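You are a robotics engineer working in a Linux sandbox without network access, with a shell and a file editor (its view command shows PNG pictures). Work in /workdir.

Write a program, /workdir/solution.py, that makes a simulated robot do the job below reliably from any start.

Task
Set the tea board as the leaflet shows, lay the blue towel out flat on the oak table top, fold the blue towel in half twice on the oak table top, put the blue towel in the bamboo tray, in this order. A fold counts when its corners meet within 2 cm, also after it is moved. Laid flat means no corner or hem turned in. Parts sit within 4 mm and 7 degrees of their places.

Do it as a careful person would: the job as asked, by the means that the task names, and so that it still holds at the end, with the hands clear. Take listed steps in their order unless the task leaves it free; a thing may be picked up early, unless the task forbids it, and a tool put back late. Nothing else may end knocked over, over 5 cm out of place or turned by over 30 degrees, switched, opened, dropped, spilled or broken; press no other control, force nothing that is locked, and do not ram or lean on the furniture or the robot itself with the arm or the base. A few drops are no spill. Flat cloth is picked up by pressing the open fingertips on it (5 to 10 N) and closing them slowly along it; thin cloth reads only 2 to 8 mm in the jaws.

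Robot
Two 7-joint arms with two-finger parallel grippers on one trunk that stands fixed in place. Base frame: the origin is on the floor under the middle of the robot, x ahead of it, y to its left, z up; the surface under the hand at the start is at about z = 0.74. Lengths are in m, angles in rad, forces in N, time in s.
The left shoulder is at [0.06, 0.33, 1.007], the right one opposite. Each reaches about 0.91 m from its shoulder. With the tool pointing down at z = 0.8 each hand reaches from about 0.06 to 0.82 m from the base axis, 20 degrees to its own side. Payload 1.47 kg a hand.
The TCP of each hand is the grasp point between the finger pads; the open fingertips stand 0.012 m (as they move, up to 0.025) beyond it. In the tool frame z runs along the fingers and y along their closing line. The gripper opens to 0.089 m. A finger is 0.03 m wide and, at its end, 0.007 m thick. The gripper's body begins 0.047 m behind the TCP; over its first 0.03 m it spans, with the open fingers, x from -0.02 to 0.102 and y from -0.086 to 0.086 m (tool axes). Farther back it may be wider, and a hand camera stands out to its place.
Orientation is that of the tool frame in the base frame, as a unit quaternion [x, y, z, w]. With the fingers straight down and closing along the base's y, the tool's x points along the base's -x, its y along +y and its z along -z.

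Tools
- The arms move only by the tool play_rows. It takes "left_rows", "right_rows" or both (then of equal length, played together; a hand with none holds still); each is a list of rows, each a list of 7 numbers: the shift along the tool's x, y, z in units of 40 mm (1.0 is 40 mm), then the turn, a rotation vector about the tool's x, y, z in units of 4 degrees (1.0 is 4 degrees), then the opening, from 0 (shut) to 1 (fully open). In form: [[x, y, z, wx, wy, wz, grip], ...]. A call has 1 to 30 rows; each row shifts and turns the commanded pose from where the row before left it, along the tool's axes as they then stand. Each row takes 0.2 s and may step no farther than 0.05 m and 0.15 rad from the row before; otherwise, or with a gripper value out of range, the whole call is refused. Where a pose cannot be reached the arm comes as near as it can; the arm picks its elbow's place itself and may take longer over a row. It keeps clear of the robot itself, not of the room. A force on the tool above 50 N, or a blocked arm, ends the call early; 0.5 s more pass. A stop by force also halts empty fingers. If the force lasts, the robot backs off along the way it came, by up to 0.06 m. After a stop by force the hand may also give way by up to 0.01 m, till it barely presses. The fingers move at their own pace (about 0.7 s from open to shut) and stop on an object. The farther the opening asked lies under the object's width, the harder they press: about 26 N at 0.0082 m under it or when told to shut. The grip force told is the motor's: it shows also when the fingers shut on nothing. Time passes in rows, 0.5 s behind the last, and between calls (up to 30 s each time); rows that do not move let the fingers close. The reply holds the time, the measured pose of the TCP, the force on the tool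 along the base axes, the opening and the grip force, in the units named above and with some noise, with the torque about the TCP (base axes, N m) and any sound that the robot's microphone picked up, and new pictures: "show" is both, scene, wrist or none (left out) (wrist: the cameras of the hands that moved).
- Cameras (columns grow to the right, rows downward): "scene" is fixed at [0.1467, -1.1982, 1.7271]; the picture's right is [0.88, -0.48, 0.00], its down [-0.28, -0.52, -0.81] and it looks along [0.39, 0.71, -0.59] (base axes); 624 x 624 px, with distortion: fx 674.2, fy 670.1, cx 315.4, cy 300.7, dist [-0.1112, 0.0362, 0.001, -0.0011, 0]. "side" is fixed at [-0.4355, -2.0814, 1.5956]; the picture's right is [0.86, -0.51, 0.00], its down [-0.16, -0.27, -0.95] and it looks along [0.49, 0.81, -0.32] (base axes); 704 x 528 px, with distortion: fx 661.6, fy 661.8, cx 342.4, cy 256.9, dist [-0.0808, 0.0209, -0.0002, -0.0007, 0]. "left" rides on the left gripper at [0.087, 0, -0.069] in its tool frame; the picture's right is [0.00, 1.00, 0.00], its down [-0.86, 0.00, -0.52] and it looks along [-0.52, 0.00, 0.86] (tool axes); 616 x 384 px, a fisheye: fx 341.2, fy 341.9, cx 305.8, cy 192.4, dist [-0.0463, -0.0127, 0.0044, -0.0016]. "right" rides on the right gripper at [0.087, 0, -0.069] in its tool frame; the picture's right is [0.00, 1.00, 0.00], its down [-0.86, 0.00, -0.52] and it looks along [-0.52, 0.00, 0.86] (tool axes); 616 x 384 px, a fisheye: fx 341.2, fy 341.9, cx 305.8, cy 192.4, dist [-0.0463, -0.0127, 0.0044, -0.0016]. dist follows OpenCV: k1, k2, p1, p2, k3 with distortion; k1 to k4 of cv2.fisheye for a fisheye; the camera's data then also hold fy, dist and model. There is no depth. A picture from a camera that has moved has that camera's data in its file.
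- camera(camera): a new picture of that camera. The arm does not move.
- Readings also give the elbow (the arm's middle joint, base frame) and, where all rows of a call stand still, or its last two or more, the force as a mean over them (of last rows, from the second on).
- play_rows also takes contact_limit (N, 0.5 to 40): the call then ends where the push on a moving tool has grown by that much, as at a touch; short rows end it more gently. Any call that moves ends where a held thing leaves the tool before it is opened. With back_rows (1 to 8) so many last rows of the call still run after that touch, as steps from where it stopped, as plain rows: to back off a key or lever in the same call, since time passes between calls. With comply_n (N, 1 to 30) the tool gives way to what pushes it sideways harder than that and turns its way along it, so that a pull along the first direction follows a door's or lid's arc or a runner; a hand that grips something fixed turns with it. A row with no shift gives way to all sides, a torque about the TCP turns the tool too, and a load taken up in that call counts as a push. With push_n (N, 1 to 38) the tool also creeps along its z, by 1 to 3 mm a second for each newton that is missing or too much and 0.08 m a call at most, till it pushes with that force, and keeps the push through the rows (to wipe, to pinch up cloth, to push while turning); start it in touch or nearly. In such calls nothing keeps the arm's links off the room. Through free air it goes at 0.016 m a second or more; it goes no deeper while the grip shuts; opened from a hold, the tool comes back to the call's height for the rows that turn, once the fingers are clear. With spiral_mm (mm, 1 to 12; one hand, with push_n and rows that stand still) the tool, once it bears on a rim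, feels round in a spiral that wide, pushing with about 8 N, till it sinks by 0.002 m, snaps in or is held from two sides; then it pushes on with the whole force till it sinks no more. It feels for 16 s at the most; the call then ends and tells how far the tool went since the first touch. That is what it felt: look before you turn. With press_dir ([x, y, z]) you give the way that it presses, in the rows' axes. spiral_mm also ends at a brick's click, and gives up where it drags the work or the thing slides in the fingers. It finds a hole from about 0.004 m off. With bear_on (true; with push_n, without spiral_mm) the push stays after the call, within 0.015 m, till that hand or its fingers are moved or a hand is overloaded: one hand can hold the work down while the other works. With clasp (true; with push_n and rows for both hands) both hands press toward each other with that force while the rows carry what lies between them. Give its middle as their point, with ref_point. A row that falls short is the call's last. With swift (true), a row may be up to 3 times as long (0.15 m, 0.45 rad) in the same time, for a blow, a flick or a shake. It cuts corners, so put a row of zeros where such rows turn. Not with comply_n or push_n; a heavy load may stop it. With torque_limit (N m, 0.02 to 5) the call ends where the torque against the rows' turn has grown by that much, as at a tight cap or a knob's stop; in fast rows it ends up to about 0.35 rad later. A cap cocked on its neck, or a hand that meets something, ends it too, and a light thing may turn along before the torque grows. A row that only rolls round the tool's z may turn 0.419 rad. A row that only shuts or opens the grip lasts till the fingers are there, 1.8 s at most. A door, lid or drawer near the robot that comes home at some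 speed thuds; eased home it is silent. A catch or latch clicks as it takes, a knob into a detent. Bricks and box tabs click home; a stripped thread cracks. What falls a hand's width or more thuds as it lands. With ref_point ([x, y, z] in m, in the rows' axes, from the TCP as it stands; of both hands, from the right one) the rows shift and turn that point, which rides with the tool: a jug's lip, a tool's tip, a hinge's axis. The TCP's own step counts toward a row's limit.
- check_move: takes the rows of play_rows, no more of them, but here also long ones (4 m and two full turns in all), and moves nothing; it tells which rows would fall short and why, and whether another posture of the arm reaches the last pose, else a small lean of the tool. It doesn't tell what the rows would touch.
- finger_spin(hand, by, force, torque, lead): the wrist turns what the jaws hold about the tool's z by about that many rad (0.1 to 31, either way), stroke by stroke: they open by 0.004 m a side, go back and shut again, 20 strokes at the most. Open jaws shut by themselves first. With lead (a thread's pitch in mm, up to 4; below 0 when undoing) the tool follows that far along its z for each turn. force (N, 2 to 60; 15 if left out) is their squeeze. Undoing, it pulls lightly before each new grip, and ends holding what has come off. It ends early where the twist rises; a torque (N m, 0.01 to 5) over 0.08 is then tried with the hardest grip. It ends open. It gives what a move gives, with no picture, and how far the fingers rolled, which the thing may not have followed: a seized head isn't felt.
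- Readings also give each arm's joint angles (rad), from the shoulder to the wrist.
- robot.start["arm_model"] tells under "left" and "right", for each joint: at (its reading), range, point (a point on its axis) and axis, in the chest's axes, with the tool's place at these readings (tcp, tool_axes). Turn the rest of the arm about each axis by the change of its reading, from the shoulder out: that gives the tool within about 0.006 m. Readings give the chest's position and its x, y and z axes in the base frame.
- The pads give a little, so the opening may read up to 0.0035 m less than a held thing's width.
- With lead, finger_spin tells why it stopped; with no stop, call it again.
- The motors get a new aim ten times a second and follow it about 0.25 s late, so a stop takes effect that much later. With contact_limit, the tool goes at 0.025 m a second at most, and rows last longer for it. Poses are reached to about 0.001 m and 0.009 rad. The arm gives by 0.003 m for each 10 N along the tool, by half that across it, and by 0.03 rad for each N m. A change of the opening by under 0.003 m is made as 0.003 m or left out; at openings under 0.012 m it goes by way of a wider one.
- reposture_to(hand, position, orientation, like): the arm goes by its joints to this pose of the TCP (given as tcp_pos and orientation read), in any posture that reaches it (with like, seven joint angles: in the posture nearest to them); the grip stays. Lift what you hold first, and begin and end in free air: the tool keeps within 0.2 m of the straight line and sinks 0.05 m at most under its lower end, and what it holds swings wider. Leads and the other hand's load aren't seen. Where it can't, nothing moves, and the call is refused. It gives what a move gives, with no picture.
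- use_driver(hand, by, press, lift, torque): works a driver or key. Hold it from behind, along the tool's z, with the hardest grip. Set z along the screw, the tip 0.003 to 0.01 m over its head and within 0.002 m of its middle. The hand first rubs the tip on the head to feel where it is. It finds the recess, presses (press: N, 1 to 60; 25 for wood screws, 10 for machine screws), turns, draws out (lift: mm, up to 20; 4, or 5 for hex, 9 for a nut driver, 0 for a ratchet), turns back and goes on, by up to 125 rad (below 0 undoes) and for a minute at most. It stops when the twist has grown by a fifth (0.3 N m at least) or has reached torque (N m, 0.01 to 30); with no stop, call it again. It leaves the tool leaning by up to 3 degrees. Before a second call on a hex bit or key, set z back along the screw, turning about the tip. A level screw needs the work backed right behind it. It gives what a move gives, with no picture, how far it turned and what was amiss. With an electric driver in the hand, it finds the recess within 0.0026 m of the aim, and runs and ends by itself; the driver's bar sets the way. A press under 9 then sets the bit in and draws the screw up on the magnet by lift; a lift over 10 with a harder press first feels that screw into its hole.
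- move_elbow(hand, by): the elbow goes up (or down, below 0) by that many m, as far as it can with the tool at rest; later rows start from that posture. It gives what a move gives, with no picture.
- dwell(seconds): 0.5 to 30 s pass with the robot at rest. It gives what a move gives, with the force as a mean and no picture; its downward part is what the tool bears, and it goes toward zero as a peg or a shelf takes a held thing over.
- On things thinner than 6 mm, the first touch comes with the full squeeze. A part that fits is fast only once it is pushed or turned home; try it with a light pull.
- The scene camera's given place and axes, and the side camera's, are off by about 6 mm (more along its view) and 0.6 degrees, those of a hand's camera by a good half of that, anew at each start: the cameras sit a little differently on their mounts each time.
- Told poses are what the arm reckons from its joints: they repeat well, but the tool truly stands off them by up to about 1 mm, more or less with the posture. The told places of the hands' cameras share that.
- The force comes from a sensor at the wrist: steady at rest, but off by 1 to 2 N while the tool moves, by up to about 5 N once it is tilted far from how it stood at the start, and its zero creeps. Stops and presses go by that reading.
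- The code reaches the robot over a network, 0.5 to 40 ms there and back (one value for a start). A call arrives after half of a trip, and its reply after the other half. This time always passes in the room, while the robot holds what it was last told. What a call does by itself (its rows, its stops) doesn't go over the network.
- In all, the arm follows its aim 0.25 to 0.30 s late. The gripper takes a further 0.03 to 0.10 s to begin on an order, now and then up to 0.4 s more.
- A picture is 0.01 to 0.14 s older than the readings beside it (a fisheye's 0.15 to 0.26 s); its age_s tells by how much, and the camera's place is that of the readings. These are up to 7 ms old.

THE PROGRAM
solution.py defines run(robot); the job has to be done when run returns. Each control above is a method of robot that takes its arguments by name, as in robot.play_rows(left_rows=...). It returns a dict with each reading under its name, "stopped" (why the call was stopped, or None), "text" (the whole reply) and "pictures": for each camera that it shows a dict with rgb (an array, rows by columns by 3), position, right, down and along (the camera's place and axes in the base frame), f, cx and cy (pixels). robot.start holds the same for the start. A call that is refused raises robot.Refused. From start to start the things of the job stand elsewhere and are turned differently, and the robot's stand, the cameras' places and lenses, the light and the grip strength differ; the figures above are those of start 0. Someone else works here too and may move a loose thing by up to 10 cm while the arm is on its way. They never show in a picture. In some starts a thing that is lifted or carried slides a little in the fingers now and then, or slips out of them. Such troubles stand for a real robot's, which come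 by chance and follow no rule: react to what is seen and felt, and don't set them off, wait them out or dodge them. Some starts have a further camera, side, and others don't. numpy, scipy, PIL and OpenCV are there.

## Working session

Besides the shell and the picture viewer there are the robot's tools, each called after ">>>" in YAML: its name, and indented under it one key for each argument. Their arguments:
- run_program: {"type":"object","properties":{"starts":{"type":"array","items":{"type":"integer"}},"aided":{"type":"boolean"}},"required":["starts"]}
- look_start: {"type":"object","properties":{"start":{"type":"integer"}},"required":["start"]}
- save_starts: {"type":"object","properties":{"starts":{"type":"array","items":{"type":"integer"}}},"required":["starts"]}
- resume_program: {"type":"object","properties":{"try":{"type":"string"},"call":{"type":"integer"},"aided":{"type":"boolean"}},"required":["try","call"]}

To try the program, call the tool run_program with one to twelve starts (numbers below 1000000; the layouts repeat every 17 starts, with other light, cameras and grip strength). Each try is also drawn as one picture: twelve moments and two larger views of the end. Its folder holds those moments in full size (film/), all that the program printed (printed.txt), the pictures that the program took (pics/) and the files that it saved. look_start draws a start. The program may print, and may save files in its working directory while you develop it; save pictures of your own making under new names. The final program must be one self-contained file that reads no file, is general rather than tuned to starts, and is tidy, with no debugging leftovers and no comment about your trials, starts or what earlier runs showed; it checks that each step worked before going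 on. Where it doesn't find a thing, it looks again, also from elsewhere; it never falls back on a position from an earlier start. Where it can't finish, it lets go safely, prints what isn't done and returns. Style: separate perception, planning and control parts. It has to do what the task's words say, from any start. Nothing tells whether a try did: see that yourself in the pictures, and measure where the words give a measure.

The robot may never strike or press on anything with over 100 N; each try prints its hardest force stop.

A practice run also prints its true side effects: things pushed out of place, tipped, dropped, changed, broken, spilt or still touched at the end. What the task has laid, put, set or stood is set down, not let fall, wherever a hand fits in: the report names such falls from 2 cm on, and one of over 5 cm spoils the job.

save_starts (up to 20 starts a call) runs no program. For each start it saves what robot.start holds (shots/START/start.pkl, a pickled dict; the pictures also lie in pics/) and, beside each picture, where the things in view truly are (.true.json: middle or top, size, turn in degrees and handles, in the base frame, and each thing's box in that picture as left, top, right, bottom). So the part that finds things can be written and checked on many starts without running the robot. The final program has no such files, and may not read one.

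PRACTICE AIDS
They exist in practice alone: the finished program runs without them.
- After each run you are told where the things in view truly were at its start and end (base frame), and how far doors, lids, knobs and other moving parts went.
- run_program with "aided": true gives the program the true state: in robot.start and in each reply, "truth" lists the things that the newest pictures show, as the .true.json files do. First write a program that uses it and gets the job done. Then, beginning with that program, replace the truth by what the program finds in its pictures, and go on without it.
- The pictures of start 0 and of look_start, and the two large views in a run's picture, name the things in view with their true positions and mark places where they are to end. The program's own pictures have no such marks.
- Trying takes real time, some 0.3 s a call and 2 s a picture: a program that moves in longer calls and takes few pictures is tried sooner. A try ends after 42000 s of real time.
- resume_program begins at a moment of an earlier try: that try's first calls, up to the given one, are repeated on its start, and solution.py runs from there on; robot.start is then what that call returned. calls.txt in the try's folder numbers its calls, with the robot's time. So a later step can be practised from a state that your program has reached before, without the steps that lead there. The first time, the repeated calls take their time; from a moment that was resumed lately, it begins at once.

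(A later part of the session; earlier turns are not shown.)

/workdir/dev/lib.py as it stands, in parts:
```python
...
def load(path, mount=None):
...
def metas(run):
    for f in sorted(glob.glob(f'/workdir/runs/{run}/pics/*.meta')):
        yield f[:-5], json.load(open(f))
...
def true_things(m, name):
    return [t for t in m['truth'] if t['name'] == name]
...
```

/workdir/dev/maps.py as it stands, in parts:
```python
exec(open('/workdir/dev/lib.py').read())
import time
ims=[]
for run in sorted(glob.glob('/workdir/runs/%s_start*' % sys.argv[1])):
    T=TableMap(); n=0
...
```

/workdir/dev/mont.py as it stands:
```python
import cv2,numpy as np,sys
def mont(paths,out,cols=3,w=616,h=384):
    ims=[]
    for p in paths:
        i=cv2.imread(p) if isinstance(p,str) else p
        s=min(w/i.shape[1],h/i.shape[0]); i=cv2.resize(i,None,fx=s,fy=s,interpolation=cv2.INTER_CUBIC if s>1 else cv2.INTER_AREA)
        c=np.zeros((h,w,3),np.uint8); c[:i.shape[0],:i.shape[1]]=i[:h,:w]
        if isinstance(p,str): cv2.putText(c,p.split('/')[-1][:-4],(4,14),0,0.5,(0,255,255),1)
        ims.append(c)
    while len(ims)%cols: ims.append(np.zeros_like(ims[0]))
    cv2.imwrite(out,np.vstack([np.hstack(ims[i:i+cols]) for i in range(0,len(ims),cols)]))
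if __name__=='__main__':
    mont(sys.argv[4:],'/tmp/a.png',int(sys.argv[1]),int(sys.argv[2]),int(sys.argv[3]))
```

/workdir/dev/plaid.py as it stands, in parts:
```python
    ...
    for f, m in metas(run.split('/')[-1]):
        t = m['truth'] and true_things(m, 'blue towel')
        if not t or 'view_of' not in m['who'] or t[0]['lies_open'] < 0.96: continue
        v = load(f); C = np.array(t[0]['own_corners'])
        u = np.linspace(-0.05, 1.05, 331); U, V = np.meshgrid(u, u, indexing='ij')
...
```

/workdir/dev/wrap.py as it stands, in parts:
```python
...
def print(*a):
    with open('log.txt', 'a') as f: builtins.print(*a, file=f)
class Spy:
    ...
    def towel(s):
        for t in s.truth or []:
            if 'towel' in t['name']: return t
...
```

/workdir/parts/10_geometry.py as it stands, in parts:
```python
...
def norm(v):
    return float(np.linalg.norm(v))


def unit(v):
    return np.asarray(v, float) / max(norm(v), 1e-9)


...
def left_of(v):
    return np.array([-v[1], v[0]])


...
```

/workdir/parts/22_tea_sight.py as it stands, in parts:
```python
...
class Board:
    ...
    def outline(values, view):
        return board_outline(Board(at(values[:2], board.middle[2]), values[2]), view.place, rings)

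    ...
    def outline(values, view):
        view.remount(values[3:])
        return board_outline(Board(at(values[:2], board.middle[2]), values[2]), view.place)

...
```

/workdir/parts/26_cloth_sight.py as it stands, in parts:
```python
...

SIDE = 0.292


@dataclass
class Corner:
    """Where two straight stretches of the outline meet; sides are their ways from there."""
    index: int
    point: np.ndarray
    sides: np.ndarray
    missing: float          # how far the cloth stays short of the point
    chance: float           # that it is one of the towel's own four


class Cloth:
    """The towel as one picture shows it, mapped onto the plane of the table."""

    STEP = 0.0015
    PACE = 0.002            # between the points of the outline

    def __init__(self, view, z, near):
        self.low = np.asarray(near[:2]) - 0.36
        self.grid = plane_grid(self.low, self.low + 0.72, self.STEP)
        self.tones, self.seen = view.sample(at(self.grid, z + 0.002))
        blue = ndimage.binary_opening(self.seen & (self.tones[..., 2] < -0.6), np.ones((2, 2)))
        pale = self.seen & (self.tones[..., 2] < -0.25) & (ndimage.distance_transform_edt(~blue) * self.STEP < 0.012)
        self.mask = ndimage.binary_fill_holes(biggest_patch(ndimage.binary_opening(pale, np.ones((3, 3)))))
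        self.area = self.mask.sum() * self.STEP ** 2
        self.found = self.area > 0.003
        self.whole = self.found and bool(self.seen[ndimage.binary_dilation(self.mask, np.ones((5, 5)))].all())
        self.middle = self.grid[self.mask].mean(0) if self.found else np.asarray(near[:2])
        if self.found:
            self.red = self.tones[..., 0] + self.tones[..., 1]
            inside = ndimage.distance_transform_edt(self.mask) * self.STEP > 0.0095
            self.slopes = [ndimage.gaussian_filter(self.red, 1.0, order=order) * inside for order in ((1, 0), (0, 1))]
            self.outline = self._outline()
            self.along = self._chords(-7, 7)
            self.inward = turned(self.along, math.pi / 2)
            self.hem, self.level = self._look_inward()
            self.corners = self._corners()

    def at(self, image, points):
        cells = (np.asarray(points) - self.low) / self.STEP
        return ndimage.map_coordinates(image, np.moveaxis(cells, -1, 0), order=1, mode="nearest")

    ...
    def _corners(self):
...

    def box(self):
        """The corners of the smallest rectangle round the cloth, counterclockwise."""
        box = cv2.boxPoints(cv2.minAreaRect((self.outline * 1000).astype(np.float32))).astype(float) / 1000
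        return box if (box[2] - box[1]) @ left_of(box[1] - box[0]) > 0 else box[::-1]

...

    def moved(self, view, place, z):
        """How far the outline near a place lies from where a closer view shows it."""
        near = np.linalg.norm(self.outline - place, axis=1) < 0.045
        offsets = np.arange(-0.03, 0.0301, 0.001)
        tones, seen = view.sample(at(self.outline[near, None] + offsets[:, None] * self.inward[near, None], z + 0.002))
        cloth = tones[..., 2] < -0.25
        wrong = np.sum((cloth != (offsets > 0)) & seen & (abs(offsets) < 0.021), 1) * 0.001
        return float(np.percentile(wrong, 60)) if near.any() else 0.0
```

```bash
cd /workdir; python3 - <<'E'
s=open('parts/26_cloth_sight.py').read()
s=s.replace("SIDE = 0.292\n","SIDE = 0.295\nCHECK = SIDE / 6            # from one stripe to the next\n")
s=s.replace('''class Cloth:
    """The towel as one''','''@dataclass
class Frame:
    """The four straight edges of a spread or folded towel. Corners go counterclockwise; gaps tell
    how far the cloth stays short of each, and ragged how far the outline strays from the edges."""
    corners: np.ndarray
    gaps: np.ndarray
    ragged: float

    @property
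    def sides(self):
        return np.linalg.norm(np.roll(self.corners, -1, 0) - self.corners, axis=1)

    def between(self, edge, share):
        """The ends of a line from an edge to the opposite one, at a share of that edge's length."""
        a, b, c, d = np.roll(self.corners, -edge, 0)
        return a + share * (b - a), d + share * (c - d)


class Cloth:
    """The towel as one''')
s=s.replace("            self.corners = self._corners()\n","            self.corners = self._corners()\n            self.frame = self._frame()\n")
a=s.index('    def box(self):'); b=s.index('    def moved(self')
s=s[:a]+'''    def _frame(self):
        """None, unless the cloth is roughly a rectangle."""
        box = cv2.boxPoints(cv2.minAreaRect((self.outline * 1000).astype(np.float32))).astype(float) / 1000
        box = box if (box[2] - box[1]) @ left_of(box[1] - box[0]) > 0 else box[::-1]
        if self.area < 0.8 * norm(box[1] - box[0]) * norm(box[2] - box[1]):
            return None
        normals, offsets = [], []
        for a, b in zip(box, np.roll(box, -1, 0)):
            inward = left_of(unit(b - a))
            on_edge = (abs((self.outline - (a + b) / 2) @ unit(b - a)) < 0.38 * norm(b - a)) & (self.inward @ inward > 0.6)
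            if on_edge.sum() < 10:
                return None
            line = cv2.fitLine(self.outline[on_edge].astype(np.float32), cv2.DIST_L1, 0, 1e-4, 1e-3).ravel().astype(float)
            normals.append(left_of(line[:2]) * np.sign(left_of(line[:2]) @ inward))
            offsets.append(normals[-1] @ line[2:])
        corners = np.array([np.linalg.solve([normals[i - 1], normals[i]], [offsets[i - 1], offsets[i]]) for i in range(4)])
        gaps = np.linalg.norm(self.outline[:, None] - corners, axis=-1).min(0)
        return Frame(corners, gaps, float(abs((self.outline @ np.transpose(normals) - offsets).min(1)).max()))

    def halfway(self, first, last):
        """The middle of the cloth itself between points on opposite hems. It lies at the edge
        of the middle stripe, on the side of the hem that has a stripe of its own."""
        way, middle = unit(last - first), (first + last) / 2
        band = np.linspace(-0.018, 0.018, 19)[:, None] * left_of(way)
        shifts = np.arange(-0.02, 0.0201, 0.0005)
        teeth = shifts[:, None] + CHECK * np.arange(-1, 2)
        stripes = np.median(self.at(self.red, middle + teeth[..., None, None] * way + band), -1).sum(1)
        stripe = shifts[np.argmax(ndimage.gaussian_filter1d(stripes, 5.0, mode="nearest"))]
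        blueness = self.tones[..., 0] - self.tones[..., 2]
        rim = np.arange(0.0, 0.0101, 0.001)[:, None, None] * way
        pale = [np.median(self.at(blueness, end + inward * rim + band), -1).max() for end, inward in ((first, 1), (last, -1))]
        return middle + (stripe + 0.003 * np.sign(pale[1] - pale[0])) * way

'''+s[b:]
open('parts/26_cloth_sight.py','w').write(s)
E
cat > dev/frames.py <<'E'
exec(open('/workdir/dev/lib.py').read())
lo, hi = float(sys.argv[1]), float(sys.argv[2])
for run in sorted(sum((glob.glob('/workdir/runs/%s_start*' % r) for r in sys.argv[3:]), [])):
    for f, m in metas(run.split('/')[-1]):
        t = m['truth'] and true_things(m, 'blue towel')
        if not t or 'view_of' not in m['who'] or not lo <= t[0]['lies_open'] <= hi: continue
        c = Cloth(load(f), .74, t[0]['centre']); C = np.array(t[0]['own_corners']); F = c.frame
        if not c.found or not c.whole: continue
        s = '%s %d open %.2f top %d area %.2f' % (run.split('/')[-1].replace('_start', '/'), m['call'], t[0]['lies_open'], t[0]['top_z'] * 1000 - 740, c.area / SIDE ** 2)
        if F:
            k = [int(np.argmin(np.linalg.norm(C[:, :2] - p, axis=1))) for p in F.corners]
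            s += ' sides %s gaps %s rag %.1f' % (np.round(F.sides * 1000).astype(int), np.round(F.gaps * 1000).astype(int), F.ragged * 1000)
            if lo > 0.8:
                s += ' true %s z %s' % ([round(1000 * norm(C[i, :2] - p)) for i, p in zip(k, F.corners)], [round(1000 * C[i, 2] - 740) for i in k])
                e = []
                for edge in (0, 1):
                    for sh in (0.1, 0.9):
                        a, b = F.between(edge, sh); h = c.halfway(a, b)
                        sign = 1 if {k[edge], k[edge + 1]} & {0} else -1      # + toward the plain hem
                        e.append(round(1000 * sign * (h - (a + b) / 2) @ unit(b - a), 1))
                s += ' half %s' % e
            else:
                d = lambda i, j: round(1000 * norm(C[i] - C[j])); s += ' d %s' % [d(0, 1), d(1, 2), d(2, 3), d(3, 0), d(0, 2), d(1, 3)]
        print(s.replace('np.float64', ''))
E
python3 dev/frames.py 0.85 1.1 014 018
```

```text
014/102 161 open 0.88 top 18 area 0.88 sides [246 289 287 291] gaps [ 3 28  4  8] rag 19.3 true [20, 48, 7, 19] z [-55, 1, 4, 16] half [(7.5), (7.5), (-23.0), (-5.0)]
014/102 176 open 0.92 top 19 area 0.94 sides [253 290 308 297] gaps [ 7  7  4 23] rag 14.3 true [15, 5, 7, 39] z [-42, 1, 4, 19] half [(10.0), (2.5), (-12.5), (1.0)]
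014/102 190 open 0.94 top 19 area 0.96 sides [296 278 287 293] gaps [13  9  0  3] rag 10.6 true [28, 9, 3, 12] z [19, 1, 2, 19] half [(-1.0), (4.5), (3.5), (5.5)]
014/102 204 open 0.95 top 20 area 0.98 sides [300 273 293 297] gaps [15  6  1  2] rag 12.0 true [25, 7, 5, 5] z [20, 1, 2, 9] half [(1.0), (8.0), (1.0), (3.5)]
014/102 218 open 0.95 top 20 area 0.97 sides [298 277 294 289] gaps [15  5  1  2] rag 11.7 true [26, 4, 3, 4] z [20, 1, 1, 6] half [(4.5), (7.5), (0.5), (2.5)]
014/102 232 open 0.94 top 20 area 0.96 sides [299 279 295 280] gaps [16  5  1  6] rag 11.9 true [25, 6, 6, 5] z [20, 2, 1, 7] half [(8.0), (6.5), (0.5), (2.5)]
014/106 141 open 0.97 top 17 area 0.98 sides [291 286 294 292] gaps [3 6 2 0] rag 4.4 true [3, 4, 3, 4] z [1, 1, 5, 4] half [(2.0), (-6.0), (0.5), (0.5)]
014/106 155 open 0.94 top 16 area 0.96 sides [273 296 284 296] gaps [1 2 1 2] rag 7.2 true [2, 1, 2, 1] z [1, 1, 1, 1] half [(1.5), (1.0), (6.0), (4.5)]
014/106 169 open 0.97 top 16 area 0.98 sides [295 289 296 284] gaps [3 5 5 3] rag 5.1 true [3, 3, 4, 4] z [1, 1, 1, 2] half [(0.0), (-2.5), (1.0), (0.5)]
014/113 183 open 0.95 top 17 area 0.96 sides [294 273 295 300] gaps [16  6 12  7] rag 11.1 true [18, 8, 21, 3] z [1, 1, 1, 2] half [(0.5), (-7.0), (-2.5), (-1.5)]
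014/113 197 open 0.99 top 15 area 0.99 sides [296 287 295 296] gaps [6 6 3 3] rag 4.8 true [6, 4, 3, 2] z [1, 4, 4, 2] half [(0.5), (1.0), (-1.5), (0.5)]
014/120 137 open 0.94 top 15 area 0.96 sides [293 283 294 279] gaps [6 3 1 6] rag 7.4 true [5, 3, 4, 7] z [1, 1, 1, 2] half [(-1.0), (-7.0), (-0.5), (-1.5)]
014/120 151 open 1.00 top 16 area 0.99 sides [290 295 286 296] gaps [3 2 1 3] rag 4.8 true [2, 2, 2, 5] z [1, 1, 1, 6] half [(0.5), (-0.0), (1.0), (3.5)]
014/124 140 open 0.97 top 15 area 0.98 sides [279 294 292 294] gaps [4 4 2 1] rag 15.5 true [15, 2, 2, 3] z [1, 2, 4, 1] half [(-1.0), (-1.0), (8.0), (3.5)]
014/124 154 open 0.99 top 16 area 0.99 sides [295 287 292 296] gaps [5 4 4 2] rag 3.1 true [4, 4, 5, 4] z [1, 1, 3, 11] half [(-0.0), (-2.5), (-0.0), (-2.5)]
014/128 140 open 0.95 top 16 area 0.96 sides [289 284 292 295] gaps [9 8 6 4] rag 8.3 true [10, 8, 11, 3] z [1, 1, 16, 3] half [(-0.5), (-2.0), (0.5), (5.5)]
014/138 212 open 0.94 top 20 area 0.96 sides [288 293 295 285] gaps [17  6  3  7] rag 16.3 true [17, 5, 1, 8] z [8, 2, 1, 14] half [(4.5), (-0.5), (3.5), (3.0)]
014/144 166 open 0.93 top 21 area 0.95 sides [285 289 280 291] gaps [ 2 12  2  6] rag 9.1 true [1, 15, 5, 6] z [1, 1, 21, 1] half [(-1.0), (-4.0), (-6.0), (-0.5)]
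014/144 180 open 0.99 top 16 area 0.99 sides [294 292 296 289] gaps [5 5 9 3] rag 7.7 true [5, 4, 8, 10] z [5, 1, 1, 13] half [(3.0), (1.0), (-0.5), (-1.0)]
014/149 126 open 0.90 top 29 area 0.93 sides [283 304 291 264] gaps [ 5  8 15 14] rag 12.5 true [12, 6, 14, 24] z [1, 1, 1, 1] half [(-4.0), (5.0), (-1.0), (-2.0)]
014/149 141 open 0.98 top 15 area 1.00 sides [293 297 296 292] gaps [2 4 5 1] rag 4.1 true [10, 2, 5, 5] z [15, 1, 1, 8] half [(4.5), (2.5), (-0.5), (-0.0)]
014/149 155 open 1.00 top 13 area 1.00 sides [297 293 291 295] gaps [3 3 5 1] rag 4.1 true [5, 2, 6, 4] z [12, 1, 2, 7] half [(1.0), (-1.0), (-0.5), (-2.0)]
014/149 161 open 1.00 top 13 area 1.00 sides [297 293 291 296] gaps [3 3 5 1] rag 3.2 true [6, 1, 5, 4] z [12, 1, 2, 7] half [(1.0), (-1.5), (-0.5), (-2.0)]
014/149 167 open 1.00 top 13 area 1.00 sides [296 292 289 294] gaps [3 3 5 1] rag 3.8 true [4, 3, 4, 5] z [12, 1, 2, 7] half [(0.5), (-1.0), (-0.5), (-2.0)]
014/156 178 open 0.92 top 22 area 0.93 sides [276 298 295 265] gaps [ 2  2 11  7] rag 18.5 true [10, 5, 10, 4] z [1, 5, 5, 1] half [(-13.0), (-2.5), (-8.5), (-2.0)]
014/156 192 open 0.98 top 15 area 0.99 sides [291 295 295 286] gaps [5 2 2 9] rag 7.5 true [7, 1, 3, 14] z [1, 5, 9, 1] half [(0.5), (1.0), (-0.0), (-0.0)]
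014/156 207 open 0.97 top 14 area 0.98 sides [292 298 297 277] gaps [1 4 4 6] rag 5.7 true [7, 3, 4, 6] z [1, 7, 6, 1] half [(-6.0), (0.5), (-1.5), (-1.0)]
014/156 221 open 0.97 top 16 area 0.97 sides [292 294 285 290] gaps [4 1 6 4] rag 6.7 true [2, 1, 12, 5] z [8, 7, 1, 1] half [(-1.5), (1.0), (2.0), (2.0)]
014/167 123 open 0.92 top 28 area 0.93 sides [303 297 263 280] gaps [ 7 15  8  1] rag 11.5 true [6, 14, 15, 4] z [1, 1, 1, 1] half [(-1.5), (-0.5), (6.0), (-5.5)]
014/167 138 open 0.97 top 14 area 0.99 sides [292 294 294 294] gaps [7 4 2 7] rag 7.5 true [3, 7, 6, 7] z [1, 1, 8, 2] half [(-0.5), (1.0), (2.5), (2.5)]
018/167 21 open 1.00 top 9 area 1.00 sides [293 293 298 295] gaps [2 4 3 3] rag 3.0 true [2, 4, 4, 1] z [1, 1, 9, 5] half [(-0.0), (-0.5), (1.5), (1.5)]
```

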